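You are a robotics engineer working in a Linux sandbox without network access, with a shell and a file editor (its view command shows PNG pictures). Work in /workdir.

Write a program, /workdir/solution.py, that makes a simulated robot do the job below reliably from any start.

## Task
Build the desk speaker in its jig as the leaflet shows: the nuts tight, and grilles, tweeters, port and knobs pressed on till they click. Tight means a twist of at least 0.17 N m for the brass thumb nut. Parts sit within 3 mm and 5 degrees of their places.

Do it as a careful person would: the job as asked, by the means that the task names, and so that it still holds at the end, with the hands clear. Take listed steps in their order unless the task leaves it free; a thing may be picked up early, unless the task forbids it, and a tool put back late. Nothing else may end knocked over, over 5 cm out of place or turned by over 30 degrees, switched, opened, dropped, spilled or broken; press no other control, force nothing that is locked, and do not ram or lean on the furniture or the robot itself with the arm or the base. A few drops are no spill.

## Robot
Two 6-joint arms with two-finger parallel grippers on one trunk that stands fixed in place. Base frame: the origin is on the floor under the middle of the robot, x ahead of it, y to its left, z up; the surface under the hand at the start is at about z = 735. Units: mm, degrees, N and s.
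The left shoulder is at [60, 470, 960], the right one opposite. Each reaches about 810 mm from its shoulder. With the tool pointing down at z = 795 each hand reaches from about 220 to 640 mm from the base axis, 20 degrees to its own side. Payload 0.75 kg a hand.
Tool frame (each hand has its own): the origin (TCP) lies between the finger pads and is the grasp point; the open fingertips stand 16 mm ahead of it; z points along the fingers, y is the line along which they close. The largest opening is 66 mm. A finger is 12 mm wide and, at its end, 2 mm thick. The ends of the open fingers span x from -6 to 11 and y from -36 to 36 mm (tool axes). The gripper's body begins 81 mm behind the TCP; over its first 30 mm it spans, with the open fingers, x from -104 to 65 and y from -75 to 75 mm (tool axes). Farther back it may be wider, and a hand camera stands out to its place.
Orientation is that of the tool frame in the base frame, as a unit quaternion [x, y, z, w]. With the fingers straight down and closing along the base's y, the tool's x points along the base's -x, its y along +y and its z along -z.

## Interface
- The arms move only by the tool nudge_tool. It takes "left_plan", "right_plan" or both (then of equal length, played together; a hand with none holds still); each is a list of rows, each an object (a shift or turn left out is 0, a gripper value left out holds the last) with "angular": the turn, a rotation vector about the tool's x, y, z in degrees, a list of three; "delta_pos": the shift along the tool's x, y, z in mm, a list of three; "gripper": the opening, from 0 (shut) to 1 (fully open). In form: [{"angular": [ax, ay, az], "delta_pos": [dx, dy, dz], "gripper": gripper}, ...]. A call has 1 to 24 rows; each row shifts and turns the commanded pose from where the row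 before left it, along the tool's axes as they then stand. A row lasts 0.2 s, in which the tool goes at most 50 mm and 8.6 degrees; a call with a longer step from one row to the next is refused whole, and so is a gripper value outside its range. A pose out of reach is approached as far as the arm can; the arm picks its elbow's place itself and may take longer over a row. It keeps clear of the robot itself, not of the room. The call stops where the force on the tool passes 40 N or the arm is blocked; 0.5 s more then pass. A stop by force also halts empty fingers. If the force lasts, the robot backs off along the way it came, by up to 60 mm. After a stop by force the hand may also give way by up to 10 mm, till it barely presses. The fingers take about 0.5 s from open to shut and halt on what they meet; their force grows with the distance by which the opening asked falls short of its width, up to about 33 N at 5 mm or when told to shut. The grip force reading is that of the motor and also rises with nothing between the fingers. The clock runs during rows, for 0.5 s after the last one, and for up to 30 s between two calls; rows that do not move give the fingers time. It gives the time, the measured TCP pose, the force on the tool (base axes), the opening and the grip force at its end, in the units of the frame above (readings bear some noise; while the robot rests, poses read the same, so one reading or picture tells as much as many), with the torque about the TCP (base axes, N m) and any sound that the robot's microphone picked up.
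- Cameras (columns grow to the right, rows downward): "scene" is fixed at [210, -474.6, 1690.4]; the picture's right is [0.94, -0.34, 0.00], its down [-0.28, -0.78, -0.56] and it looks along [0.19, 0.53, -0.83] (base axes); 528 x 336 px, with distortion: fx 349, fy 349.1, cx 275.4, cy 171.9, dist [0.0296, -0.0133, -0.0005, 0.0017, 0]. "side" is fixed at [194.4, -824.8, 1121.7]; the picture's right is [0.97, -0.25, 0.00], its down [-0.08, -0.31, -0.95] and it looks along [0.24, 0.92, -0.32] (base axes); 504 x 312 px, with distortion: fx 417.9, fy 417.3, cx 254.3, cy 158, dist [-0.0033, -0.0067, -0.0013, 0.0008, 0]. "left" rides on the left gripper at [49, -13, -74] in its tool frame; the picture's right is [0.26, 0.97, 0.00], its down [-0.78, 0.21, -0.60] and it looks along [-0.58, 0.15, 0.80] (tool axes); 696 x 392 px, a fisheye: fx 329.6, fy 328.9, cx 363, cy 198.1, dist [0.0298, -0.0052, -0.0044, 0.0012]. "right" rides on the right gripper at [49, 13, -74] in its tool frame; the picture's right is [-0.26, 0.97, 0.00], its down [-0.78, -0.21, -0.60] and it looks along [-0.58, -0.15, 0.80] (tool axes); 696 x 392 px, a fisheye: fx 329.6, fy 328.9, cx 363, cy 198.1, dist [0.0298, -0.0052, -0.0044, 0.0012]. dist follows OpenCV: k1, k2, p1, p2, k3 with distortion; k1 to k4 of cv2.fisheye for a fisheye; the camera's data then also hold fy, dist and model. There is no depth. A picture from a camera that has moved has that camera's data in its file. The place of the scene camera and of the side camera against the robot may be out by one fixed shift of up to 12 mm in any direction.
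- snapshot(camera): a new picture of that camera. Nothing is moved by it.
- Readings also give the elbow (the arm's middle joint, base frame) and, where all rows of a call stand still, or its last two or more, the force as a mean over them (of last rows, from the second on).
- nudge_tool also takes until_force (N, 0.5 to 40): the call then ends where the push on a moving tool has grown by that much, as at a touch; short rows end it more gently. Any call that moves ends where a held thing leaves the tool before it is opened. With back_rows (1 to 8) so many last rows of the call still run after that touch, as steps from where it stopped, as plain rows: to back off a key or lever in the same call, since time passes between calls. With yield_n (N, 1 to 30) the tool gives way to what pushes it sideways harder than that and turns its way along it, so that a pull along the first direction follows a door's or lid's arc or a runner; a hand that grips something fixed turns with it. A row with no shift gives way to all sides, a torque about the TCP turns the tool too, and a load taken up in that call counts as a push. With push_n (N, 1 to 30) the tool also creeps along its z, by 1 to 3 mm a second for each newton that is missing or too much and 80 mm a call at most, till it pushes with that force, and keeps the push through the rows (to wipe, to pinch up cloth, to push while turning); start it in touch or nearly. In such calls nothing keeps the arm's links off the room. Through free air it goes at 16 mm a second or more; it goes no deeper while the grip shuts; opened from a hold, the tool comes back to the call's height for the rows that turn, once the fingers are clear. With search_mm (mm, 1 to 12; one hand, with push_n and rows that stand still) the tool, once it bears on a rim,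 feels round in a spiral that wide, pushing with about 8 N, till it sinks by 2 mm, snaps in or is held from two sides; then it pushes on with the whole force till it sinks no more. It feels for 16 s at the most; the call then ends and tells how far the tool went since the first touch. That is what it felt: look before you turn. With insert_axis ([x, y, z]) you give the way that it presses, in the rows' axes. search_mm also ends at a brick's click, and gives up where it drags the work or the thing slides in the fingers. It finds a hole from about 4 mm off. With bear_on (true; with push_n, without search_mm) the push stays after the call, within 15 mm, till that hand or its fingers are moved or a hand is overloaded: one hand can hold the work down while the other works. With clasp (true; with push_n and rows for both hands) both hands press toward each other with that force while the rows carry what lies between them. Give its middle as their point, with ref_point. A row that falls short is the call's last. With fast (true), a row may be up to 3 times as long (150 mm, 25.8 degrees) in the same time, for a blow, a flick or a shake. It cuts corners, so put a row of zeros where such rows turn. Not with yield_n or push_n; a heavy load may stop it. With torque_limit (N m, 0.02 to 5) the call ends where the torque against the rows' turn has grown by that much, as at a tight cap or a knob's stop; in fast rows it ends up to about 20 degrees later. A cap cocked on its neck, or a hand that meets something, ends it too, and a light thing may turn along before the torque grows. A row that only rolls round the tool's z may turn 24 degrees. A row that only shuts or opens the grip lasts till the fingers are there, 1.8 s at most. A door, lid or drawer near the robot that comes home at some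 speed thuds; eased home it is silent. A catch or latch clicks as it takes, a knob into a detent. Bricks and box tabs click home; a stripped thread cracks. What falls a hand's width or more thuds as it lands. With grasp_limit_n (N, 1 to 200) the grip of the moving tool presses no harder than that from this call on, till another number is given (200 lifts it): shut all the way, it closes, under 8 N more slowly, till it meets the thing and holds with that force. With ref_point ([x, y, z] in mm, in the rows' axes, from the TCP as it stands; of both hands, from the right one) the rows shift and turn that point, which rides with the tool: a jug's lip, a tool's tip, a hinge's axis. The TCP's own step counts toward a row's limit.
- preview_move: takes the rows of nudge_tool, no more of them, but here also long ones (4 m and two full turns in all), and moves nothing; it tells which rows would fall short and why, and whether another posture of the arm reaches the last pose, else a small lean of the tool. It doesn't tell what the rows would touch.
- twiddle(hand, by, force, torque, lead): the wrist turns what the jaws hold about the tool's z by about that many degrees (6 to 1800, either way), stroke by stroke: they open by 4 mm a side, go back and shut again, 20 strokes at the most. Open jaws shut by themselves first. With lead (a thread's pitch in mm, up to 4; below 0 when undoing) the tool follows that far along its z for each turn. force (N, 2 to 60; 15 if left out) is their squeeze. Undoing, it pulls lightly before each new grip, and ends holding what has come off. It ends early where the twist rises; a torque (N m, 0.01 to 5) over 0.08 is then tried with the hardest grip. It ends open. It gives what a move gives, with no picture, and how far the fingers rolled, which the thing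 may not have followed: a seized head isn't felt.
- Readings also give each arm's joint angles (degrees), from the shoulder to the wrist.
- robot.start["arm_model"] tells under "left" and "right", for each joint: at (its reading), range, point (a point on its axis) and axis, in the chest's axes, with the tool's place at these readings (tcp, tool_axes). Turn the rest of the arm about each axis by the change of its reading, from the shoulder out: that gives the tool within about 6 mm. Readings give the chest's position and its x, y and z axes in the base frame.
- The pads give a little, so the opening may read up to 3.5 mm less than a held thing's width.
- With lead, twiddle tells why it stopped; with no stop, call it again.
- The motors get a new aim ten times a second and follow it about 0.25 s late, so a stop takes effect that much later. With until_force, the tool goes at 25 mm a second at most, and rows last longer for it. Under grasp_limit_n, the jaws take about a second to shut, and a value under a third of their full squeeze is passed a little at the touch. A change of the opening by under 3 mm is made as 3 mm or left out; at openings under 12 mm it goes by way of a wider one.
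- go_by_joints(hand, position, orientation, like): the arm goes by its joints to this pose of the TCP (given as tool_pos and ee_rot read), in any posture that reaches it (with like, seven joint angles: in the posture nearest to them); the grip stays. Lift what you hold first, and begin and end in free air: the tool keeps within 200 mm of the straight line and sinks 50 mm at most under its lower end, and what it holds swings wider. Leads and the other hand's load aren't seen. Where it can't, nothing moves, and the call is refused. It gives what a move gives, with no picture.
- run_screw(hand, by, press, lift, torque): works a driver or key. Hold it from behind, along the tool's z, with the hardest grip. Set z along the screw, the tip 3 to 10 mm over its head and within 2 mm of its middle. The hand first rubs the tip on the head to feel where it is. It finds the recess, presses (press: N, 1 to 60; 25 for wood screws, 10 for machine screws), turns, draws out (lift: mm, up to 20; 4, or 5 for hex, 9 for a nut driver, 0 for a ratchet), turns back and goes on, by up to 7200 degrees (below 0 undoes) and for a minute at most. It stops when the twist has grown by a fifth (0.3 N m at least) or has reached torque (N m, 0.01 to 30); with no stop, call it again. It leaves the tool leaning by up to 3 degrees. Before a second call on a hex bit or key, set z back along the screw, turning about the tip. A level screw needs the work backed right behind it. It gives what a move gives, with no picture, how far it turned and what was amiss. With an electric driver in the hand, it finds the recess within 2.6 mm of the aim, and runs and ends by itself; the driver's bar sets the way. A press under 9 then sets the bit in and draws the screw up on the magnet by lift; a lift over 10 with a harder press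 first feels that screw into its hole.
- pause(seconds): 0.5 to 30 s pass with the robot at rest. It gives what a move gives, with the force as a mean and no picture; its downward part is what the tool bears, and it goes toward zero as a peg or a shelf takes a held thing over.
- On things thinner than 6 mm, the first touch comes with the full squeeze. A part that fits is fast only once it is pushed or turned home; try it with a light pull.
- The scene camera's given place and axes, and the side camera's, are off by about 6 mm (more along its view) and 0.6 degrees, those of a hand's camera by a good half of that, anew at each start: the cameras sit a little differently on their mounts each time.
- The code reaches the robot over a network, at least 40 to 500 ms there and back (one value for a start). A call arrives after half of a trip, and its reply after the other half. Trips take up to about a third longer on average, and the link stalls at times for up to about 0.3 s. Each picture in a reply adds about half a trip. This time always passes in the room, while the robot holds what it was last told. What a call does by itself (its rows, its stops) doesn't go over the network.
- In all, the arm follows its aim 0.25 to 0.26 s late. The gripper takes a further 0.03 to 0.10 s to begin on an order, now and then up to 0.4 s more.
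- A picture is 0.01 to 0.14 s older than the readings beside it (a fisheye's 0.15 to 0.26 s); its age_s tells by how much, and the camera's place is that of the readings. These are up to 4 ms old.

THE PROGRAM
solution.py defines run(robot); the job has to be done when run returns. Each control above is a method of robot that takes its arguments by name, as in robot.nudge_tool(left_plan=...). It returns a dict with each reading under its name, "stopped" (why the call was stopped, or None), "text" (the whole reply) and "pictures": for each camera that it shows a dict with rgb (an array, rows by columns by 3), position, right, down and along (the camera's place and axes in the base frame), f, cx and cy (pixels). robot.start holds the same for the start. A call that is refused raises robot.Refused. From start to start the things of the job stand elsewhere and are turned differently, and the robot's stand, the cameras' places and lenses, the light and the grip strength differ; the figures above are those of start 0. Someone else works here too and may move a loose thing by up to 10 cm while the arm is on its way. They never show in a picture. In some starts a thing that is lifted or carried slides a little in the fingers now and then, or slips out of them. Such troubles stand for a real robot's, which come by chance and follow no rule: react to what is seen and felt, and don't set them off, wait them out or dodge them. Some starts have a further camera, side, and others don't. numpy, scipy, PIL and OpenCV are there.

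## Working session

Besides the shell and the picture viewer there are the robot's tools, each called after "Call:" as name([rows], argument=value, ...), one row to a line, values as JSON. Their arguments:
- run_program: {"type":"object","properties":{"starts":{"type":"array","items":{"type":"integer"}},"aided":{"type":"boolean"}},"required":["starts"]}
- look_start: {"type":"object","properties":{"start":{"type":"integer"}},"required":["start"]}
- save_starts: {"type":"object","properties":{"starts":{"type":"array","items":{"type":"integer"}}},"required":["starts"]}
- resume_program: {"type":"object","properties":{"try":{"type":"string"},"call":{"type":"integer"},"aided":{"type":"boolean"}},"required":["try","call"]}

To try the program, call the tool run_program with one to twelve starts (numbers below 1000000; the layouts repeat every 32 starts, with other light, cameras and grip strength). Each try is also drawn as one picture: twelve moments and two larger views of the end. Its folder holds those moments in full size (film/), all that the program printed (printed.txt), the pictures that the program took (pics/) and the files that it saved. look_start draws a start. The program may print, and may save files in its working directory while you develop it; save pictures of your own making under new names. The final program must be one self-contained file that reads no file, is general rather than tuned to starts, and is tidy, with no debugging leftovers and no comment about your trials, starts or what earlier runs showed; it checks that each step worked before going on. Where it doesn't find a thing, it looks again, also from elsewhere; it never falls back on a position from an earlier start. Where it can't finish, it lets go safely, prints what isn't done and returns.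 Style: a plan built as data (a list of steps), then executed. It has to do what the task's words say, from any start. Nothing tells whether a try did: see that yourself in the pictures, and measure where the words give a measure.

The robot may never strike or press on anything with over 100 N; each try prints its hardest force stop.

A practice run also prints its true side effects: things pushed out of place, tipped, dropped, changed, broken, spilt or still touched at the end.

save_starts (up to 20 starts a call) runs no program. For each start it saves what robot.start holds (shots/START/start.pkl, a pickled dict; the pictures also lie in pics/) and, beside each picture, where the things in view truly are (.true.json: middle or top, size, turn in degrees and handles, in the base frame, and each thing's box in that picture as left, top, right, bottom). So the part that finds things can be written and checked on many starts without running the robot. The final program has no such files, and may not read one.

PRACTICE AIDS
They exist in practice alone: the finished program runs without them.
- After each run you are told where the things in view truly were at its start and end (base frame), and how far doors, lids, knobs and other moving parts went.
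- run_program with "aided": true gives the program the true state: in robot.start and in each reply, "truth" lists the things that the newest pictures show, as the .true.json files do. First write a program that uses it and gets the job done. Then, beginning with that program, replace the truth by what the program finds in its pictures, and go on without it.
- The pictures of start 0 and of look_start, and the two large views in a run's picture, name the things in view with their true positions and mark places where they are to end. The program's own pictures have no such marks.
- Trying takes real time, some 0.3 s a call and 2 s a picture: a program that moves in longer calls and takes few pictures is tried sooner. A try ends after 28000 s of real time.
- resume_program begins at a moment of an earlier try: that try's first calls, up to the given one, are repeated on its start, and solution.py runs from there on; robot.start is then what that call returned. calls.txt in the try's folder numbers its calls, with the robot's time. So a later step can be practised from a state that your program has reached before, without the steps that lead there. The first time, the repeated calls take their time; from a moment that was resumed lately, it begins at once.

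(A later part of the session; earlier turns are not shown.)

```bash
cd /workdir; wc -l src/*; cat src/a_base.py src/b_shape.py src/c_view.py
```

```text
   107 src/a_base.py
   195 src/b_shape.py
   165 src/c_view.py
   223 src/d_models.py
   166 src/e_kin.py
   102 src/f_find.py
   266 src/g_arms.py
   226 src/h_bench.py
   206 src/i_plan.py
   101 src/i_sweep.py
   246 src/j_move.py
   228 src/k_hand.py
   402 src/l_work.py
    44 src/m_run.py
  2677 total
from contextlib import suppress
from functools import cache, cached_property
from itertools import product

import cv2
import numpy as np
from scipy.spatial.transform import Rotation

cv2.setNumThreads(1)

# ---------------------------------------------------------------------------------------------
# Poses: 4 x 4 matrices, millimetres and degrees
# ---------------------------------------------------------------------------------------------

UP = np.array([0.0, 0.0, 1.0])
TABLE = 735.0


def rot_y(angle):
    c, s = np.cos(np.radians(angle)), np.sin(np.radians(angle))
    return np.array([[c, 0, s], [0, 1, 0], [-s, 0, c]])


def rot_z(angle):
    c, s = np.cos(np.radians(angle)), np.sin(np.radians(angle))
    return np.array([[c, -s, 0], [s, c, 0], [0, 0, 1]])


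def rot(vector):
    return cv2.Rodrigues(np.radians(np.asarray(vector, float)))[0]


def rotvec(R):
    return Rotation.from_matrix(R).as_rotvec(degrees=True)


def pose(p=(0, 0, 0), R=None):
    T = np.eye(4)
    T[:3, 3] = p
    if R is not None:
        T[:3, :3] = R
    return T


def upright(x, y, z, yaw=0.0):
    return pose((x, y, z), rot_z(yaw))


def inv(T):
    return pose(-T[:3, :3].T @ T[:3, 3], T[:3, :3].T)


def apply(T, points):
    return np.asarray(points, float) @ T[:3, :3].T + T[:3, 3]


def shifted(T, by):
    return pose(T[:3, 3] + by, T[:3, :3])


def lifted(T, height):
    return shifted(T, height * UP)


def turned(T, R, pivot):
    return pose(pivot + R @ (T[:3, 3] - pivot), R @ T[:3, :3])


def twisted(T, twist, pivot):
    """T turned by twist[3:] about the pivot, then shifted by twist[:3]."""
    return shifted(turned(T, rot(twist[3:]), pivot), twist[:3])


def twist_between(A, B, pivot):
    """The twist about the pivot that takes A to B."""
    D = B @ inv(A)
    return np.r_[apply(D, pivot) - pivot, rotvec(D[:3, :3])]


def yaw_of(T):
    return np.degrees(np.arctan2(T[1, 0] - T[0, 1], T[0, 0] + T[1, 1]))


def levelled(T):
    return upright(*T[:3, 3], yaw_of(T))


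def tilt_of(T):
    return np.degrees(np.arccos(np.clip(T[2, 2], -1, 1)))


def wrap(angle, period=360.0):
    return (angle + period / 2) % period - period / 2


def unit(v):
    return v / np.maximum(np.linalg.norm(v, axis=-1, keepdims=True), 1e-12)


def angle_between(A, B):
    return float(np.linalg.norm(rotvec(A[:3, :3] @ B[:3, :3].T)))


def distance(A, B):
    """The level distance between two poses."""
    return float(np.linalg.norm(A[:2, 3] - B[:2, 3]))


# ---------------------------------------------------------------------------------------------
# Shapes: coloured boxes and upright cylinders
# ---------------------------------------------------------------------------------------------

SIDE_SHADE = 0.55


def box(x, y, z, colour, edges=True):
    return "box", np.array([sorted(x), sorted(y), sorted(z)], float).T.ravel(), colour, edges


def cylinder(x, y, z, diameter, colour, edges=True):
    return "cylinder", np.array([x, y, z[0], diameter / 2, 0, z[1]], float), colour, edges


def spot(x, y, z, diameter, colour):
    """A hole or a round patch in a top face."""
    return cylinder(x, y, (z, z + 0.02), diameter, colour)


def span(middle, size):
    return middle - size / 2, middle + size / 2


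class Shape:
    """A rigid thing made of solids, with points spread along its edges.

    plain: it looks so like its surroundings that the light decides which side of an edge is the brighter."""

    ROUNDING = 0.0

    def __init__(self, solids, spacing=3.0, plain=False):
        solids = sorted(solids, key=lambda solid: solid[0])
        self.solids = solids
        self.boxes = np.array([s[1] for s in solids if s[0] == "box"]).reshape(-1, 6)
        self.cylinders = np.array([s[1] for s in solids if s[0] == "cylinder"]).reshape(-1, 6)
        self.colours = np.array([s[2] for s in solids], float)
        self.spacing, self.plain = spacing, plain
        rows = [np.c_[points, tangents, np.full(len(points), i)]
                for i, (kind, size, _, edges) in enumerate(solids) if edges
                for points, tangents in (self._box_edges if kind == "box" else self._rims)(size)]
        self.rigid_edges = np.vstack(rows + [np.zeros((0, 7))])
        ends = np.vstack([self.boxes[:, :3], self.boxes[:, 3:]] + [
            [[x - r, y - r, z0], [x + r, y + r, z1]] for x, y, z0, r, _, z1 in self.cylinders])
        self.low, self.high = ends.min(0), ends.max(0)

    def _spread(self, start, end):
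        count = max(1, int(np.linalg.norm(end - start) / self.spacing))
        along = (np.arange(count) + 0.5)[:, None] / count
        return start + along * (end - start), np.tile(unit(end - start), (count, 1))

    def _box_edges(self, size):
        for axis in range(3):
            for a in (0, 3):
                for b in (0, 3):
                    i, j = (axis + 1) % 3, (axis + 2) % 3
                    start = size[:3].copy()
                    start[i], start[j] = size[i + a], size[j + b]
                    end = start.copy()
                    end[axis] = size[axis + 3]
                    if end[axis] - start[axis] > 1.0:
                        yield self._spread(start, end)

    def _rims(self, size):
        x, y, z0, radius, _, z1 = size
        angle = np.linspace(0, 2 * np.pi, max(10, int(2 * np.pi * radius / self.spacing)), False)
        c, s = np.cos(angle), np.sin(angle)
        for z in (z1, z0) if z1 - z0 > 0.5 else (z1,):
            yield np.c_[x + radius * c, y + radius * s, z + 0 * c], np.c_[-s, c, 0 * c]

    def edges(self, eye):
        """Rows of point, tangent and solid, with the cylinders' outlines as seen from the eye."""
        rows = [self.rigid_edges]
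        for i, (x, y, z0, radius, _, z1) in enumerate(self.cylinders, len(self.boxes)):
            away = np.hypot(eye[0] - x, eye[1] - y)
            if self.solids[i][3] and z1 - z0 > 2 and away > radius * 1.2:
                for side in (-1, 1):
                    a = np.arctan2(eye[1] - y, eye[0] - x) + side * np.arccos(radius / away)
                    foot = np.array([x + radius * np.cos(a), y + radius * np.sin(a), z0])
                    points, tangents = self._spread(foot, foot + (z1 - z0) * UP)
                    rows.append(np.c_[points, tangents, np.full(len(points), i)])
        return np.vstack(rows)

    def cast(self, eye, rays):
        """How far each ray goes till it meets the shape, and the colour there."""
        reach = np.full(len(rays), np.inf)
        colour = np.zeros((len(rays), 3))
        inverse = 1 / np.where(np.abs(rays) < 1e-9, 1e-9, rays)
        a, b = (self.low - eye) * inverse, (self.high - eye) * inverse
        near = np.flatnonzero(np.minimum(a, b).max(1) <= np.maximum(a, b).min(1))
        if not len(near):
            return reach, colour
        rays, inverse = rays[near], inverse[near]

        def slab(table, axis):
            a = np.outer(inverse[:, axis], table[:, axis] - eye[axis])
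            b = np.outer(inverse[:, axis], table[:, axis + 3] - eye[axis])
            return np.minimum(a, b), np.maximum(a, b)

        (x0, x1), (y0, y1) = slab(self.boxes, 0), slab(self.boxes, 1)
        offset = self.cylinders[:, :2] - eye[:2]
        flat = np.maximum((rays[:, :2] ** 2).sum(1), 1e-12)[:, None]
        middle = rays[:, :2] @ offset.T / flat
        half = middle ** 2 - ((offset ** 2).sum(1) - self.cylinders[:, 3] ** 2) / flat
        half = np.where(half > 0, np.sqrt(np.abs(half)), -1.0)
        side_in = np.hstack([np.maximum(x0, y0), middle - half])
        side_out = np.hstack([np.minimum(x1, y1), middle + half])
        top_in, top_out = slab(np.vstack([self.boxes, self.cylinders]), 2)
        enter = np.maximum(side_in, top_in)
        enter[(enter > np.minimum(side_out, top_out)) | (enter < 0)] = np.inf
        first = np.arange(len(rays)), enter.argmin(1)
        reach[near] = enter[first]
        shade = np.where(top_in[first] > side_in[first], 1.0, SIDE_SHADE)
        colour[near] = self.colours[first[1]] * shade[:, None]
        return reach, colour

    def seen(self, view, T, others=(), most=500):
        """The edge points in sight, with the colour step that is expected across each: zero for any."""
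        rows = self.edges(apply(inv(T), view.eye))
        rows = rows[view.shows(view.project(apply(T, rows[:, :3])))]
        if len(rows) > 4 * most:
            rows = rows[np.linspace(0, len(rows) - 1, 4 * most).astype(int)]
        points = apply(T, rows[:, :3])
        pixels, normals = view.normals(points, rows[:, 3:6] @ T[:3, :3].T)
        probes = (1.3 + 1.6 * self.ROUNDING) * normals
        rays = view.rays(np.vstack([pixels, pixels - probes, pixels + probes]))
        reach, colour, _ = cast_scene([(self, T), *others], view.eye, rays)
        reach, colour = reach.reshape(3, -1), colour.reshape(3, -1, 3)
        step = colour[2] - colour[1]
        contrast = np.linalg.norm(step, axis=1) / (np.linalg.norm(colour[1] + colour[2], axis=1) + 1)
        in_front = reach[0] > np.linalg.norm(points - view.eye, axis=1) - 0.3 - self.ROUNDING
        seen = in_front & (self.plain | (contrast > 0.06))
        step[self.plain & (contrast < 0.36)] = 0
        return rows[seen], unit(step[seen])


class Cushion(Shape):
    """A box with rounded edges."""

    ROUNDING = 2.5

    def __init__(self, length, width, height, colour):
        super().__init__([box(span(0, length), span(0, width), (0, height), colour)])
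        inner = np.array([self.low + self.ROUNDING, self.high - self.ROUNDING])
        self.core = Shape([box(*inner.T, colour)], 2.0).rigid_edges

    def edges(self, eye):
        """The outline lies where the sight grazes the rounding, a crease half way round it."""
        points, tangents = self.core[:, :3], self.core[:, 3:6]
        corner = np.sign(points - (self.low + self.high) / 2) * (1 - np.abs(tangents))
        faces_in_sight = ((eye - points) * corner > self.ROUNDING).sum(1)
        outward = unit(np.cross(eye - points, tangents))
        outward *= np.sign((outward * corner).sum(1))[:, None]
        outward[faces_in_sight == 2] = unit(corner[faces_in_sight == 2])
        return np.c_[points + self.ROUNDING * outward, self.core[:, 3:]][faces_in_sight > 0]


class Toppled(Shape):
    """A round shape that has tipped over about its y axis."""

    def __init__(self, shape, tilt):
        self.standing = Shape([(*solid[:3], solid[3] or solid[1][2] == 0) for solid in shape.solids], shape.spacing)
        self.P = self.resting(tilt)
        edges = self._placed(self.standing.rigid_edges)
        super().__init__([box(*np.array([edges.min(0), edges.max(0)]).T[:3], (0, 0, 0))], plain=True)
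        self.rigid_edges = edges

    def resting(self, tilt):
        """The standing shape's pose when it touches the ground at a tilt, with its middle over the origin."""
        T = pose(R=rot_y(tilt)) @ pose(-self.standing.high[2] / 2 * UP)
        corners = [(radius, 0, z) for _, _, z0, radius, _, z1 in self.standing.cylinders for z in (z0, z1)]
        return lifted(T, -apply(T, corners)[:, 2].min())

    def _placed(self, rows):
        return np.c_[apply(self.P, rows[:, :3]), rows[:, 3:6] @ self.P[:3, :3].T, rows[:, 6]]

    def edges(self, eye):
        return self._placed(self.standing.edges(apply(inv(self.P), eye)))

    def cast(self, eye, rays):
        return self.standing.cast(apply(inv(self.P), eye), rays @ self.P[:3, :3])


def cast_scene(things, eye, rays):
    """Casts rays against (shape, pose) pairs and the table: their reach, colour and thing."""
    reach = np.where(rays[:, 2] < 0, (TABLE - 0.5 - eye[2]) / np.minimum(rays[:, 2], -1e-9), 1e5)
    colour = np.tile(np.array(GREY, float), (len(rays), 1))
    which = np.full(len(rays), -1)
    for i, (shape, T) in enumerate(things):
        far, seen = shape.cast(apply(inv(T), eye), rays @ T[:3, :3])
        nearer = far < reach + (30 if i == 0 else 0) * (which < 0)
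        reach[nearer], colour[nearer], which[nearer] = far[nearer], seen[nearer], i
    return reach, colour, which


# ---------------------------------------------------------------------------------------------
# Pictures, and fitting shapes to their edges
# ---------------------------------------------------------------------------------------------

WIDEST_SEARCH = 50  # pixels


class Fit:
    """A fitted pose: how well it is pinned down, and what share of its edges was found."""

    def __init__(self, T, information=None, share=0.0, count=0):
        self.T, self.information, self.share, self.count = T, information, share, count


class View:
    """One picture of a hand's fisheye camera, with the camera's pose T."""

    def __init__(self, picture, T):
        self.T = T
        self.image = cv2.GaussianBlur(picture["rgb"].astype(np.float32), (0, 0), 0.7)
        self.focal = np.array([picture["f"], picture.get("fy", picture["f"])])
        self.centre = np.array([picture["cx"], picture["cy"]])
        self.dist = np.asarray(picture["dist"], float)
        self.size = np.array(self.image.shape[1::-1])
        self.free = np.zeros(self.image.shape[:2], np.uint8)
        cv2.circle(self.free, tuple(int(c) for c in self.centre), int(1.08 * self.focal[0]), 1, -1)
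        self.free[:3] = self.free[-3:] = self.free[:, :3] = self.free[:, -3:] = 0

    @property
    def eye(self):
        return self.T[:3, 3]

    @cached_property
    def slopes(self):
        """How the colours change along the rows and the columns, with a margin round the picture."""
        soft = cv2.GaussianBlur(self.image, (0, 0), 1.5)
        scale = (self.free / (np.linalg.norm(soft, axis=2) + 60))[..., None].astype(np.float32)
        slopes = np.dstack([np.gradient(soft, axis=1) * scale, np.gradient(soft, axis=0) * scale])
        return np.pad(slopes, [(WIDEST_SEARCH, WIDEST_SEARCH)] * 2 + [(0, 0)])

    def _bent(self, angle):
        return angle * np.polyval(np.r_[self.dist[::-1], 1], angle ** 2)

    def project(self, points):
        local = (points - self.eye) @ self.T[:3, :3]
        radius = np.maximum(np.hypot(local[..., 0], local[..., 1]), 1e-9)
        angle = np.arctan2(radius, local[..., 2])
        bent = np.where(angle < 1.4, self._bent(angle), angle + 0.1)
        return self.centre + self.focal * local[..., :2] * (bent / radius)[..., None]

    def rays(self, pixels):
        flat = (np.asarray(pixels, float) - self.centre) / self.focal
        bent = np.maximum(np.linalg.norm(flat, axis=-1), 1e-9)
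        angle = bent
        for _ in range(4):
            angle = angle + bent - self._bent(angle)
        local = np.concatenate([flat * (np.sin(angle) / bent)[..., None], np.cos(angle)[..., None]], -1)
        return local @ self.T[:3, :3].T

    def on_level(self, pixels, z):
        rays = self.rays(pixels)
        return self.eye + rays * ((z - self.eye[2]) / np.minimum(rays[..., 2:], -1e-3))

    def sample(self, pixels, image=None):
        image = self.image if image is None else image
        grid = np.asarray(pixels, np.float32).reshape(len(pixels), -1, 2)
        values = cv2.remap(image, grid, None, cv2.INTER_LINEAR, borderMode=cv2.BORDER_REPLICATE)
        return values.reshape(np.shape(pixels)[:-1] + image.shape[2:])

    def shows(self, pixels):
        u = np.clip(np.rint(pixels), 0, self.size - 1).astype(int)
        return self.free[u[..., 1], u[..., 0]] > 0

    def hide(self, corners, margin=7):
        """Takes a convex piece of the hand out of what the picture is said to show."""
        along = np.linspace(0, 1, 6)[:, None, None, None]
        pixels = self.project((corners[:, None] * along + corners[None] * (1 - along)).reshape(-1, 3))
        hull = cv2.convexHull(np.rint(pixels).astype(np.int32))
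        cv2.fillConvexPoly(self.free, hull, 0)
        cv2.polylines(self.free, [hull], True, 0, margin)

    def normals(self, points, tangents):
        pixels = self.project(points)
        along = unit(self.project(points + 0.1 * tangents) - pixels)
        return pixels, np.c_[-along[:, 1], along[:, 0]]

    def edge_offsets(self, pixels, normals, steps, reach):
        """How far along its normal each edge lies in the picture, and how marked it is."""
        offsets = np.arange(-reach - 1.5, reach + 1.6, 0.5)
        line = pixels[:, None] + offsets[None, :, None] * normals[:, None]
        aside = np.c_[normals[:, 1], -normals[:, 0]][:, None]
        profile = sum(self.sample(line + k * aside) for k in (-1.2, 0, 1.2)) / 3
        change = profile[:, 2:] - profile[:, :-2]
        size = np.linalg.norm(change, axis=2)
        agreement = np.einsum("nkc,nc->nk", change, steps) / (size + 1e-3) + ~steps.any(1)[:, None]
        slope = size * np.clip(0.25 + 1.5 * agreement, 0, 1) * self.shows(line[:, 1:-1])
        middle = slope[:, 1:-1]
        peak = (middle >= slope[:, :-2]) & (middle > slope[:, 2:])
        marked = middle / (np.linalg.norm(profile[:, 2:-2], axis=2) + 60)
        merit = np.minimum(marked, 0.1) * peak * np.exp(-0.8 * (offsets[2:-2] / reach) ** 2)
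        i, k = np.arange(len(pixels)), merit.argmax(1)
        a, b, c = slope[i, k], slope[i, k + 1], slope[i, k + 2]
        fine = np.clip(0.25 * (c - a) / np.maximum(2 * b - a - c, 1e-6), -0.3, 0.3)
        return offsets[2:-2][k] + fine, marked[i, k] * peak[i, k]

    def fit(self, shape, start, leeway, pivot=None, others=(), reaches=(6, 3, 2), prior=None):
        """Moves the shape from its start pose onto the picture's edges.

        leeway: how far the pose may be from the prior, as a twist about the pivot."""
        prior = start if prior is None else prior
        pivot = prior[:3, 3] if pivot is None else pivot
        stiffness = np.diag(1 / np.square(leeway)) if np.ndim(leeway) == 1 else np.linalg.inv(leeway)
        twist = twist_between(prior, start, pivot)
        for reach in reaches:
            T = twisted(prior, twist, pivot)
            rows, steps = shape.seen(self, T, others)
            if len(rows) < 6:
                return Fit(T)
            points = apply(T, rows[:, :3])
            pixels, normals = self.normals(points, rows[:, 3:6] @ T[:3, :3].T)
            offsets, marked = self.edge_offsets(pixels, normals, steps, reach)
            pull = np.stack([((self.project(points + 0.1 * e) - pixels) * normals).sum(1) * 10
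                             for e in np.eye(3)], 1)
            J = np.hstack([pull, np.radians(np.cross(points - pivot - twist[:3], pull))])
            trust = np.clip((marked - 0.012) / 0.04, 0, 1) * min(1.0, 60 / len(rows))
            change = np.zeros(6)
            for scale in np.geomspace(reach, max(0.5, reach / 6), 7):
                weight = trust / (1 + ((offsets - J @ change) / scale) ** 2) ** 2 / max(0.5, reach / 6) ** 2
                information = J.T @ (J * weight[:, None])
                change = np.linalg.solve(information + stiffness, J.T @ (weight * offsets) - stiffness @ twist)
            twist = twist_between(prior, twisted(T, change, pivot + twist[:3]), pivot)
        found = (np.abs(offsets - J @ change) < 1.0) & (marked > 0.02)
        return Fit(twisted(prior, twist, pivot), information, found.mean(), int(found.sum()))

    def best_shifts(self, shape, T, radius, others=(), count=1):
        """The shifts in the picture that lay most of the shape's edges on matching ones."""
        rows, steps = shape.seen(self, T, others, most=300)
        if len(rows) < 6:
            return []
        pick = np.linspace(0, len(rows) - 1, min(len(rows), 250)).astype(int)
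        rows, steps = rows[pick], steps[pick]
        pixels, normals = self.normals(apply(T, rows[:, :3]), rows[:, 3:6] @ T[:3, :3].T)
        slopes = self.slopes[WIDEST_SEARCH - radius:, WIDEST_SEARCH - radius:]
        total = np.zeros((radius + 1, radius + 1), np.float32)
        for (u, v), normal, step in zip(np.rint(pixels).astype(int), normals, steps):
            patch = slopes[v:v + 2 * radius + 1:2, u:u + 2 * radius + 1:2]
            across = patch[..., :3] * np.float32(normal[0]) + patch[..., 3:] * np.float32(normal[1])
            total += np.clip(across @ np.float32(step) if step.any() else np.abs(across).sum(2) / 2, -0.01, 0.03)
        peaks = np.argwhere(total == cv2.dilate(total, np.ones((5, 5))))
        peaks = peaks[np.argsort(-total[tuple(peaks.T)])[:count]]
        return [(total[v, u] / len(rows) / 0.03, pixels.mean(0), 2.0 * np.array([u, v]) - radius)
                for v, u in peaks]

    def search(self, shape, prior, leeway, pivot, radius, others=(), variants=(), tries=2):
        """Fits a shape that may be far from its prior in the picture."""
        starts = []
        for T in (prior, *variants):
            for score, middle, shift in self.best_shifts(shape, T, radius, others, tries):
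                a, b = self.rays([middle, middle + shift])
                starts.append((score, turned(T, rot(np.degrees(np.cross(a, b))), self.eye)))
        starts.sort(key=lambda start: -start[0])
        fits = [self.fit(shape, T, leeway, pivot, others, (12, 8, 5, 3, 2), prior) for _, T in starts[:tries]]
        return max(fits, key=lambda fit: fit.share, default=Fit(prior))
```

```bash
cd /workdir; cat src/d_models.py src/f_find.py
```

```text
# ---------------------------------------------------------------------------------------------
# The kit. Each part's origin is the middle of its underside, its axes are the cabinet's when fitted
# ---------------------------------------------------------------------------------------------

GREY, PLY, WALNUT, SHADOW = (165, 165, 162), (235, 190, 130), (125, 85, 55), (45, 35, 25)
BLACK, BRASS, SILVER, WHITE = (35, 33, 32), (215, 165, 45), (215, 215, 215), (235, 232, 222)
RED, GREEN, BLUE, FOAM = (200, 25, 28), (20, 125, 55), (15, 100, 200), (215, 200, 105)
STEEL, DOME = (150, 155, 147), (70, 68, 68)

CABINET_FOOT = TABLE - 0.7
FLOOR, RIM, FACE, STUD_TOP, SHAFT_TOP = 8.8, 69.7, 78.7, 87.0, 89.8
END_WALL = 135.5
SIGNS = (1, -1)
STUDS = [(-50, 120), (50, 120), (-50, -120), (50, -120)]


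def cabinet_solids():
    solids = [box((-61, 61), (-131, 131), (0, FLOOR), (200, 160, 110), False)]
    solids += [cylinder(x, y, (RIM, STUD_TOP), 5, SILVER) for x, y in STUDS]
    for s in SIGNS:
        solids += [box((s * 61, s * 70), (-140, 140), (0, RIM), WALNUT),
                   box((-61, 61), (s * 131, s * 140), (0, RIM), WALNUT),
                   box((s * 60.99, s * 61), (-131, 131), (FLOOR, FLOOR + 0.01), WALNUT),
                   box((-61, 61), (s * 130.99, s * 131), (FLOOR, FLOOR + 0.01), WALNUT),
                   cylinder(16, s * 21, (FLOOR, 17.7), 4, (170, 115, 20)),
                   box((-48.2, -3.8), (s * 33.9, s * 36.7), (FLOOR, 16.3), BLACK),
                   box((-48.2, -45.4), (s * 14.4, s * 36.7), (FLOOR, 16.3), BLACK),
                   box((-6.6, -3.8), (s * 14.4, s * 36.7), (FLOOR, 16.3), BLACK)]
        for u in SIGNS:
            solids += [box((u * 39.3, u * 61), (s * 109.3, s * 131), (FLOOR, RIM), PLY)]
            solids += [box((u * 55.1, u * 61), (s * 42 + k * 3.4, s * 42 + k * 8.5), (FLOOR, 66.9), PLY)
                       for k in SIGNS]
    return solids


def baffle_solids(z=0.0):
    holes = [(-26, 0, 28)] + [(x, y, 6.3) for x, y in STUDS]
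    for s in SIGNS:
        holes += [(-18, s * 78, 42), (38, s * 78, 24), (39, s * 16, 9)]
    return [box((-70, 70), (-140, 140), (z, z + 9), (245, 195, 125))] + [
        spot(x, y, z + 9, diameter, SHADOW) for x, y, diameter in holes]


def closed_cabinet_solids():
    return [box((-70, 70), (-140, 140), (0, RIM), WALNUT), *baffle_solids(RIM),
            *[cylinder(x, y, (FACE, STUD_TOP), 5, SILVER) for x, y in STUDS],
            *[cylinder(39, s * 16, (FACE, SHAFT_TOP - 1), 6, STEEL) for s in SIGNS]]


def amplifier_solids():
    solids = [box(span(0, 44.4), span(0, 56.8), (0, 1.6), GREEN), box((-19.1, -5.1), span(0, 21.6), (1.6, 20.5), BLACK)]
    for s in SIGNS:
        solids += [box(span(8, 17.3), span(s * 16, 15.3), (1.6, 24.55), (60, 130, 85), False),
                   box(span(8, 17.3), span(s * 16, 15.3), (24.55, 24.6), WHITE),
                   cylinder(8, s * 16, (24.6, 78.5), 6, STEEL), spot(8, s * 16, 80.5, 4.2, WHITE),
                   spot(-15, s * 21, 1.6, 4.3, (75, 85, 72))]
    return solids


def pad_shape(width):
    return Cushion(78, width, 28, FOAM)


FULL_SQUEEZE, LIGHT_SQUEEZE = 200, 6
OUTWARD_PITCHES = (0, 8, 16, 20, 24, 28, 32, 40)
PITCHES = OUTWARD_PITCHES + (-10, -20, -30)
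TOPPLED_PITCHES = (-38, -30, -20, -10, 0, 12, 24, 34, 44)


class Grip:
    """Where the fingertips go on a part, how the hand may be turned there, and what counts against it."""

    def __init__(self, point, width, yaws=(0,), pitches=PITCHES, cost=0.0):
        self.point, self.width, self.cost = np.array(point, float), width, cost
        self.turns = list(product(yaws, pitches))

    def tool(self, yaw, pitch):
        """The tool's pose in the part's axes, with the fingertips' lowest corner at the grip's height."""
        R = pointing(yaw, pitch)
        return pose(self.point + TIP_HALF_WIDTH * abs(R[2, 0]) * UP - R @ TIP, R)


class Kind:
    """A sort of part.

    outline: the height and size of its plainest rim. period: the least turn that leaves it the same.
    foot: the height that it lies at in the kit. crisp: whether its edges tell how far away it is.
    rim: the opening at which the fingertips bear on its rim, to press it home."""

    def __init__(self, name, shape, outline, colour, period, grips,
                 foot=TABLE, weight=0.3, squeeze=FULL_SQUEEZE, crisp=True, rim=None):
        self.name, self.shape, self.colour = name, shape, np.array(colour, float)
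        self.level, self.size, self.period, self.grips = outline[0], outline[1:], period, grips
        self.foot, self.weight, self.squeeze, self.crisp, self.rim = foot, weight, squeeze, crisp, rim
        self.round = len(self.size) == 1
        self.height = self.shape.high[2]
        self.radius = self.size[0] / 2 if self.round else float(np.hypot(*self.shape.high[:2]))
        self.middle, self.tilt = self.height / 2 * UP, 0


class ToppledKind(Kind):
    """A round part as it lies on its side or on its top. The fingers take it across its widest rim, or by its ends."""

    def __init__(self, kind, tilt):
        shape, width, grips = Toppled(kind.shape, tilt), kind.size[0], []
        pinch = apply(shape.P, (kind.grips[0].point + kind.level * UP) / 2)
        for yaw, pitch in product((0, 180), TOPPLED_PITCHES):
            R = pointing(yaw, pitch)
            point = pinch + R @ (TIP - PINCH) - TIP_HALF_WIDTH * abs(R[2, 0]) * UP
            grips.append(Grip((*point[:2], max(point[2], 1.5)), width, (yaw,), (pitch,)))
        if 80 < tilt < 100:
            grips.append(Grip((0, 0, width / 2 - 5), 2 * shape.high[0], (90, -90)))
        size, period = ((width,), 15) if tilt == 180 else (2 * shape.high[:2], 360)
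        super().__init__(f"toppled {kind.name}", shape, (pinch[2], *size), kind.colour, period, grips)
        self.tilt = tilt


def round_kind(name, solids, level, diameter, colour, grip_height, plain=False, **more):
    return Kind(name, Shape(solids, 1.5, plain), (level, diameter), colour, 15, [Grip((0, 0, grip_height), diameter)], **more)


CABINET = Kind("cabinet", Shape(cabinet_solids()), (RIM, 140, 280), (150, 110, 70), 180, [])
CLOSED_CABINET = Shape(closed_cabinet_solids())
# One finger goes into the port's hole, and the more it slants, the farther forward.
BAFFLE = Kind("baffle", Shape(baffle_solids()), (9, 140, 280), PLY, 360,
              [Grip((-53.8, s * pitch / 6, pitch / 20 - 1), 32.5, (s * 90,), (pitch,), 0.4 * max(0, pitch - 28))
               for s in SIGNS for pitch in (0, 8, 16, 24, 28, 32, 36)], foot=TABLE + 20, weight=2.0)
# By one of its shafts the amplifier can be held from any side on which the other is out of the fingers' way.
SHAFT_GRIPS = [Grip(rot_z(yaw) @ (3, 0, 0) + (8, s * 16, 63), 6, (yaw,), (26, 30, 34, 38, 42, 46), 8.0)
               for s in SIGNS for yaw in range(-90 * s - 105, -90 * s + 106, 15)]
AMPLIFIER = Kind("amplifier", Shape(amplifier_solids(), 2.0, plain=True), (1.6, 44.4, 56.8), (70, 125, 85), 360,
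                 [Grip((8, 0, 12), 47.4, (0, 180)), Grip((4, 0, 17), 47.4, (0, 180), cost=0.8),
                  Grip((8, 0, 62), 38, (0, 180), cost=3.5), *SHAFT_GRIPS])
BATTERY = Kind("battery", Shape([box(span(0, 34.7), span(0, 63.2), (1, 18.3), BLUE),
                                 box(span(0, 16.4), span(0, 50.8), (18.3, 18.6), WHITE)], 2.0),
               (17, 37, 66), (100, 150, 210), 180,
               [Grip((0, y, z), 37, (90,), cost=0.03 * abs(y) + 0.2 * (z - 9))
                for y in (0, 10, -10, 20, -20, 26, -26) for z in (9, 12)], weight=0.9)
# Held off its middle, a divider's near end shows to the camera.
DIVIDER = Kind("divider", Shape([box(span(0, 120), span(0, 5.35), (0, 60), PLY)], 2.0, plain=True),
               (60, 120.8, 6), PLY, 180,
               [Grip((-30, 0, z), 6, pitches=OUTWARD_PITCHES, cost=0.1 * (z - 35)) for z in (35, 43)],
               foot=TABLE + 5, crisp=False)
PAD = Kind("pad", pad_shape(45.5), (28, 78, 46), FOAM, 180,
           [Grip((x, 0, z), 44, pitches=[pitch for pitch in PITCHES if abs(x - 0.85 * pitch) <= 22],
                 cost=0.02 * abs(x) + 0.4 * (z - 18)) for x in (0, 7, -7, 14, -14) for z in (18, 21)],
           weight=0.0, squeeze=LIGHT_SQUEEZE, crisp=False)
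NUT = round_kind("nut", [cylinder(0, 0, (0, 3), 10, BRASS, False), cylinder(0, 0, (3, 12.2), 24.5, BRASS),
                         spot(0, 0, 12.2, 6, (130, 100, 30))], 12.2, 24.5, BRASS, 3.0, plain=True, squeeze=LIGHT_SQUEEZE)
DRIVER = round_kind("driver", [cylinder(0, 0, (0, 11), 32, BLACK), cylinder(0, 0, (11, 16), 33, BLACK, False),
                               cylinder(0, 0, (16, 21.6), 38, BLACK, False), cylinder(0, 0, (21.6, 29.1), 51.6, SILVER),
                               spot(0, 0, 32.1, 42, SILVER)], 29.1, 51.6, SILVER, 22.0, plain=True)
GRILLE = round_kind("grille", [cylinder(0, 0, (0, 14.2), 58, (45, 45, 45))], 14.2, 58, (60, 60, 60), 5.0, rim=50)
TWEETER = round_kind("tweeter", [cylinder(0, 0, (0, 10.5), 23, BLACK), cylinder(0, 0, (10.5, 19), 32.3, SILVER),
                                 spot(0, 0, 19, 21.4, DOME), cylinder(0, 0, (19, 24), 8, DOME, False)],
                     19, 32.3, (130, 130, 130), 11.5, rim=27)
PORT = round_kind("port", [cylinder(0, 0, (0, 35.4), 27.4, BLACK), cylinder(0, 0, (35.4, 42.1), 39, (50, 48, 46)),
                           spot(0, 0, 42.1, 26.9, (12, 12, 12))], 42.1, 39, BLACK, 35.5, rim=31)
KNOB = round_kind("knob", [cylinder(0, 0, (0, 15.5), 20.2, RED)], 15.5, 20.2, RED, 5.0, rim=8)

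RACK_SLOTS = (22, -22)
RACK = Shape([box(span(0, 84), (y + s * 3.5, y + s * 13), (-5, 18), WALNUT, False) for s in SIGNS for y in RACK_SLOTS])
FULL_RACK = Kind("divider rack", Shape(RACK.solids + [box(span(0, 120.8), span(y, 6), (0, 60), PLY) for y in RACK_SLOTS]),
                 (60, 120.8, 50), (150, 115, 70), 180, [], foot=DIVIDER.foot)
REST = Shape([box(span(0, 96), span(0, 94), (-20, -0.1), PLY)])
JIG = Shape([box((u * 41, u * 86), (s * 105, s * 161), (0, 17), PLY) for u in SIGNS for s in SIGNS])

# ---------------------------------------------------------------------------------------------
# The hand, in tool axes
# ---------------------------------------------------------------------------------------------

MIRROR = {"left": 1, "right": -1}
FULL_OPENING = 66.0
TIP = np.array([4.5, 0.0, 15.0])
TIP_HALF_WIDTH = 5.0
PINCH = TIP - 6 * UP
# Sections through a finger: z, its two ends along x, and its two faces outward of the opening.
FINGER = [(14.3, (-0.5, 9.5), (0.0, 1.8)), (-38.0, (-19.0, 20.1), (4.8, 22.9)),
          (-50.0, (-23.5, 28.0), (5.0, 36.0)), (-81.0, (-34.0, 30.0), (6.0, 38.0))]
# The undersides of the left hand's body, its far bracket and its camera: two ends as x and z, and the span along y.
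HAND_FACES = [((-32, -81), (34, -81), (-75, 75)), ((-32, -105), (-104, -98), (-25, 25)),
              ((34, -86), (57, -69), (-30, 1)), ((57, -69), (76, -85), (-30, 1))]


def finger_pieces(width):
    """The corners of the convex pieces of both fingers."""
    return [np.array([(x, s * (width / 2 + y), z) for z, xs, ys in pair for x in xs for y in ys])
            for s in SIGNS for pair in zip(FINGER, FINGER[1:])]


class FingerOutline:
    """The dark outline of the open fingers, as a hand's own camera sees it."""

    def __init__(self, width):
        (z0, x0, y0), (z1, x1, y1) = FINGER[:2]
        lines = [((x1[0], y1[0], z1), (x0[0], y0[0], z0), 18), ((x0[0], y0[0], z0), (x0[1], y0[0], z0), 4),
                 ((x0[1], y0[1] * 0.7, z0), (x1[1], y1[1], z1), 22)]
        rows = []
        for s in SIGNS:
            for start, end, count in lines:
                start, end = ((np.add(p, (0, width / 2, 0))) * (1, s, 1) for p in (start, end))
                along = np.linspace(0, 1, count + 2)[1:-1, None]
                rows.append(np.c_[start + along * (end - start), np.tile(-s * unit(end - start), (count, 1))])
        self.rows = np.vstack(rows)

    def seen(self, view, T, others=(), most=None):
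        return self.rows, unit(np.ones((len(self.rows), 3)))


@cache
def hand_points(side, width):
    """Points spread over the fingers and over the underside of the hand's body."""
    points = []
    for (z0, xs0, ys0), (z1, xs1, ys1) in zip(FINGER, FINGER[1:]):
        for s in np.linspace(0, 1, int((z0 - z1) / 3.5)):
            xs, ys = np.add(xs0, s * np.subtract(xs1, xs0)), np.add(ys0, s * np.subtract(ys1, ys0))
            points += [(x, sign * (width / 2 + y), z0 + s * (z1 - z0))
                       for x in np.linspace(*xs, 5) for y in ys for sign in SIGNS]
    for start, end, ys in HAND_FACES:
        points += [(x, MIRROR[side] * y, z) for x, z in np.linspace(start, end, 7)
                   for y in np.linspace(*ys, 5 + (ys[1] - ys[0]) // 12)]
    return np.array(points)

# ---------------------------------------------------------------------------------------------
# Finding parts in a picture
# ---------------------------------------------------------------------------------------------

class Plan:
    """A picture redrawn from above for one height, with the direction of its edges."""

    def __init__(self, view, z, region, step):
        (x0, x1), (y0, y1) = region
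        self.origin, self.step = np.array([x0, y0]), step
        columns, rows = int((x1 - x0) / step / 8) + 1, int((y1 - y0) / step / 8) + 1
        x, y = np.meshgrid(x0 + step * (8 * np.arange(columns) + 3.5), y0 + step * (8 * np.arange(rows) + 3.5))
        pixels = view.project(np.dstack([x, y, z + 0 * x])).astype(np.float32)
        pixels = cv2.resize(pixels, (8 * columns, 8 * rows), interpolation=cv2.INTER_LINEAR)
        self.image = cv2.GaussianBlur(cv2.remap(view.image, pixels, None, cv2.INTER_LINEAR), (0, 0), 0.7)
        self.shown = cv2.erode(cv2.remap(view.free, pixels, None, cv2.INTER_NEAREST), np.ones((3, 3)))
        dx, dy = (cv2.Sobel(self.image, cv2.CV_32F, a, 1 - a) / 8 for a in (1, 0))
        xx, xy, yy = (dx * dx).sum(2), (dx * dy).sum(2), (dy * dy).sum(2)
        faint = np.square(0.018 * (np.linalg.norm(self.image, axis=2) + 60))
        self.field = [part * self.shown / (xx + yy + faint) for part in (xx - yy, 2 * xy)]

    def outline_scores(self, size, yaw):
        """How well an outline of this size and turn matches the edges about each place."""
        if len(size) == 1:
            normal = np.linspace(0, 2 * np.pi, 90, False)
            points = size[0] / 2 * np.c_[np.cos(normal), np.sin(normal)]
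        else:
            a, b = (np.arange(-length / 2 + 1, length / 2, 1.0) for length in size)
            points = np.vstack([np.c_[a, 0 * a + s * size[1] / 2] for s in SIGNS]
                               + [np.c_[0 * b + s * size[0] / 2, b] for s in SIGNS]) @ rot_z(yaw)[:2, :2].T
            normal = np.radians(yaw + np.r_[np.full(2 * len(a), 90), np.zeros(2 * len(b))])
        cells = np.rint(points / self.step).astype(int)
        half = np.abs(cells).max()
        total = 0
        for field, weights in zip(self.field, (np.cos(2 * normal), np.sin(2 * normal))):
            kernel = np.zeros((2 * half + 1, 2 * half + 1), np.float32)
            np.add.at(kernel, (cells[:, 1] + half, cells[:, 0] + half), weights / len(points))
            total = total + cv2.filter2D(field, -1, kernel, borderType=cv2.BORDER_CONSTANT)
        return total


def colour_gap(seen, expected):
    """How unlike two colours are: hue counts for much, brightness for little."""
    a, b = np.log(seen + 25), np.log(expected + 25)
    light = (a - b).mean(-1)
    hue = np.linalg.norm(a - b - light[..., None], axis=-1)
    vivid = np.linalg.norm(b - b.mean(-1, keepdims=True), axis=-1)
    return np.hypot(hue / (0.22 + 0.55 * vivid), light / 0.9)


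def white_balance(view):
    """The gains that make the table look grey."""
    colours = view.image[::4, ::4][view.free[::4, ::4] > 0]
    dull = colours[(np.ptp(colours, axis=1) < 0.16 * colours.max(1)) & (colours.mean(1) > 70)]
    return np.array(GREY) / np.median(dull, 0) if len(dull) > 200 else np.ones(3)


def likeness(view, shape, T, others=()):
    """The share of the shape's pixels in sight that have its colours, and the share in sight."""
    ends = np.array([shape.low, shape.high])
    corners = view.project(apply(T, [(x, y, z) for x in ends[:, 0] for y in ends[:, 1] for z in ends[:, 2]]))
    pixels = np.dstack(np.meshgrid(*np.linspace(corners.min(0), corners.max(0), 28).T)).reshape(-1, 2)
    rays = view.rays(pixels)
    whole = np.isfinite(shape.cast(apply(inv(T), view.eye), rays @ T[:3, :3])[0])
    _, colours, which = cast_scene([(shape, T), *others], view.eye, rays)
    shown = (which == 0) & view.shows(pixels)
    if shown.sum() < 5:
        return 0.0, 0.0
    gaps = colour_gap(view.sample(pixels[shown]) * view.gains, colours[shown])
    return float(np.mean(1 / (1 + gaps ** 4))), shown.sum() / whole.sum()


def candidates(view, kind, region, foot=TABLE, yaws=None, most=6, free=lambda T: True):
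    """Places where the picture shows the outline and the colour of a kind of part."""
    step = 3.0 if kind.radius > 100 else 1.5
    plan = Plan(view, foot + kind.level, region, step)
    inner = max(3, int(0.6 * min(kind.size) / step))
    fitting = colour_gap(cv2.blur(plan.image, (inner, inner)) * view.gains, kind.colour) < 1.6
    if not (fitting & (plan.shown > 0)).any():
        return []
    if yaws is None:
        yaws = [0] if kind.round else np.arange(0, 180, max(3, 300 / kind.radius))
    scores = np.array([plan.outline_scores(kind.size, yaw) for yaw in yaws])
    best = scores.max(0) * fitting
    apart = 2 * int(max(8, min(kind.size) / 3) / step) + 1
    peaks = np.argwhere((best == cv2.dilate(best, np.ones((apart, apart)))) & (best > 0.2))
    found = [(best[v, u], upright(*(plan.origin + step * np.array([u, v])), foot, yaws[scores[:, v, u].argmax()]))
             for v, u in peaks[np.argsort(-best[tuple(peaks.T)])[:8 * most]]]
    return [(score, T) for score, T in found if free(T)][:most]


def odd_places(view, kind, region, foot, known, most=4):
    """Places of a part's size with edges that the known things do not account for."""
    plan = Plan(view, foot + kind.radius / 2, region, 1.5)
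    cells = np.dstack(np.meshgrid(*(np.arange(0, count, 2) for count in plan.shown.shape[::-1])))
    points = np.dstack([plan.origin + plan.step * cells, np.full(cells.shape[:2], foot + kind.radius / 2)])
    covered = cast_scene(known, view.eye, unit(points.reshape(-1, 3) - view.eye))[2].reshape(cells.shape[:2]) >= 0
    busy = np.hypot(*plan.field)[::2, ::2] * (cv2.dilate(covered.astype(np.uint8), np.ones((3, 3))) == 0)
    busy = cv2.GaussianBlur(busy, (0, 0), kind.radius / 4)
    peaks = (busy == cv2.dilate(busy, np.ones((7, 7)))) & (busy > 0.08)
    return [pose((*point[:2], foot)) for point in points[peaks][np.argsort(-busy[peaks])[:most]]]
```

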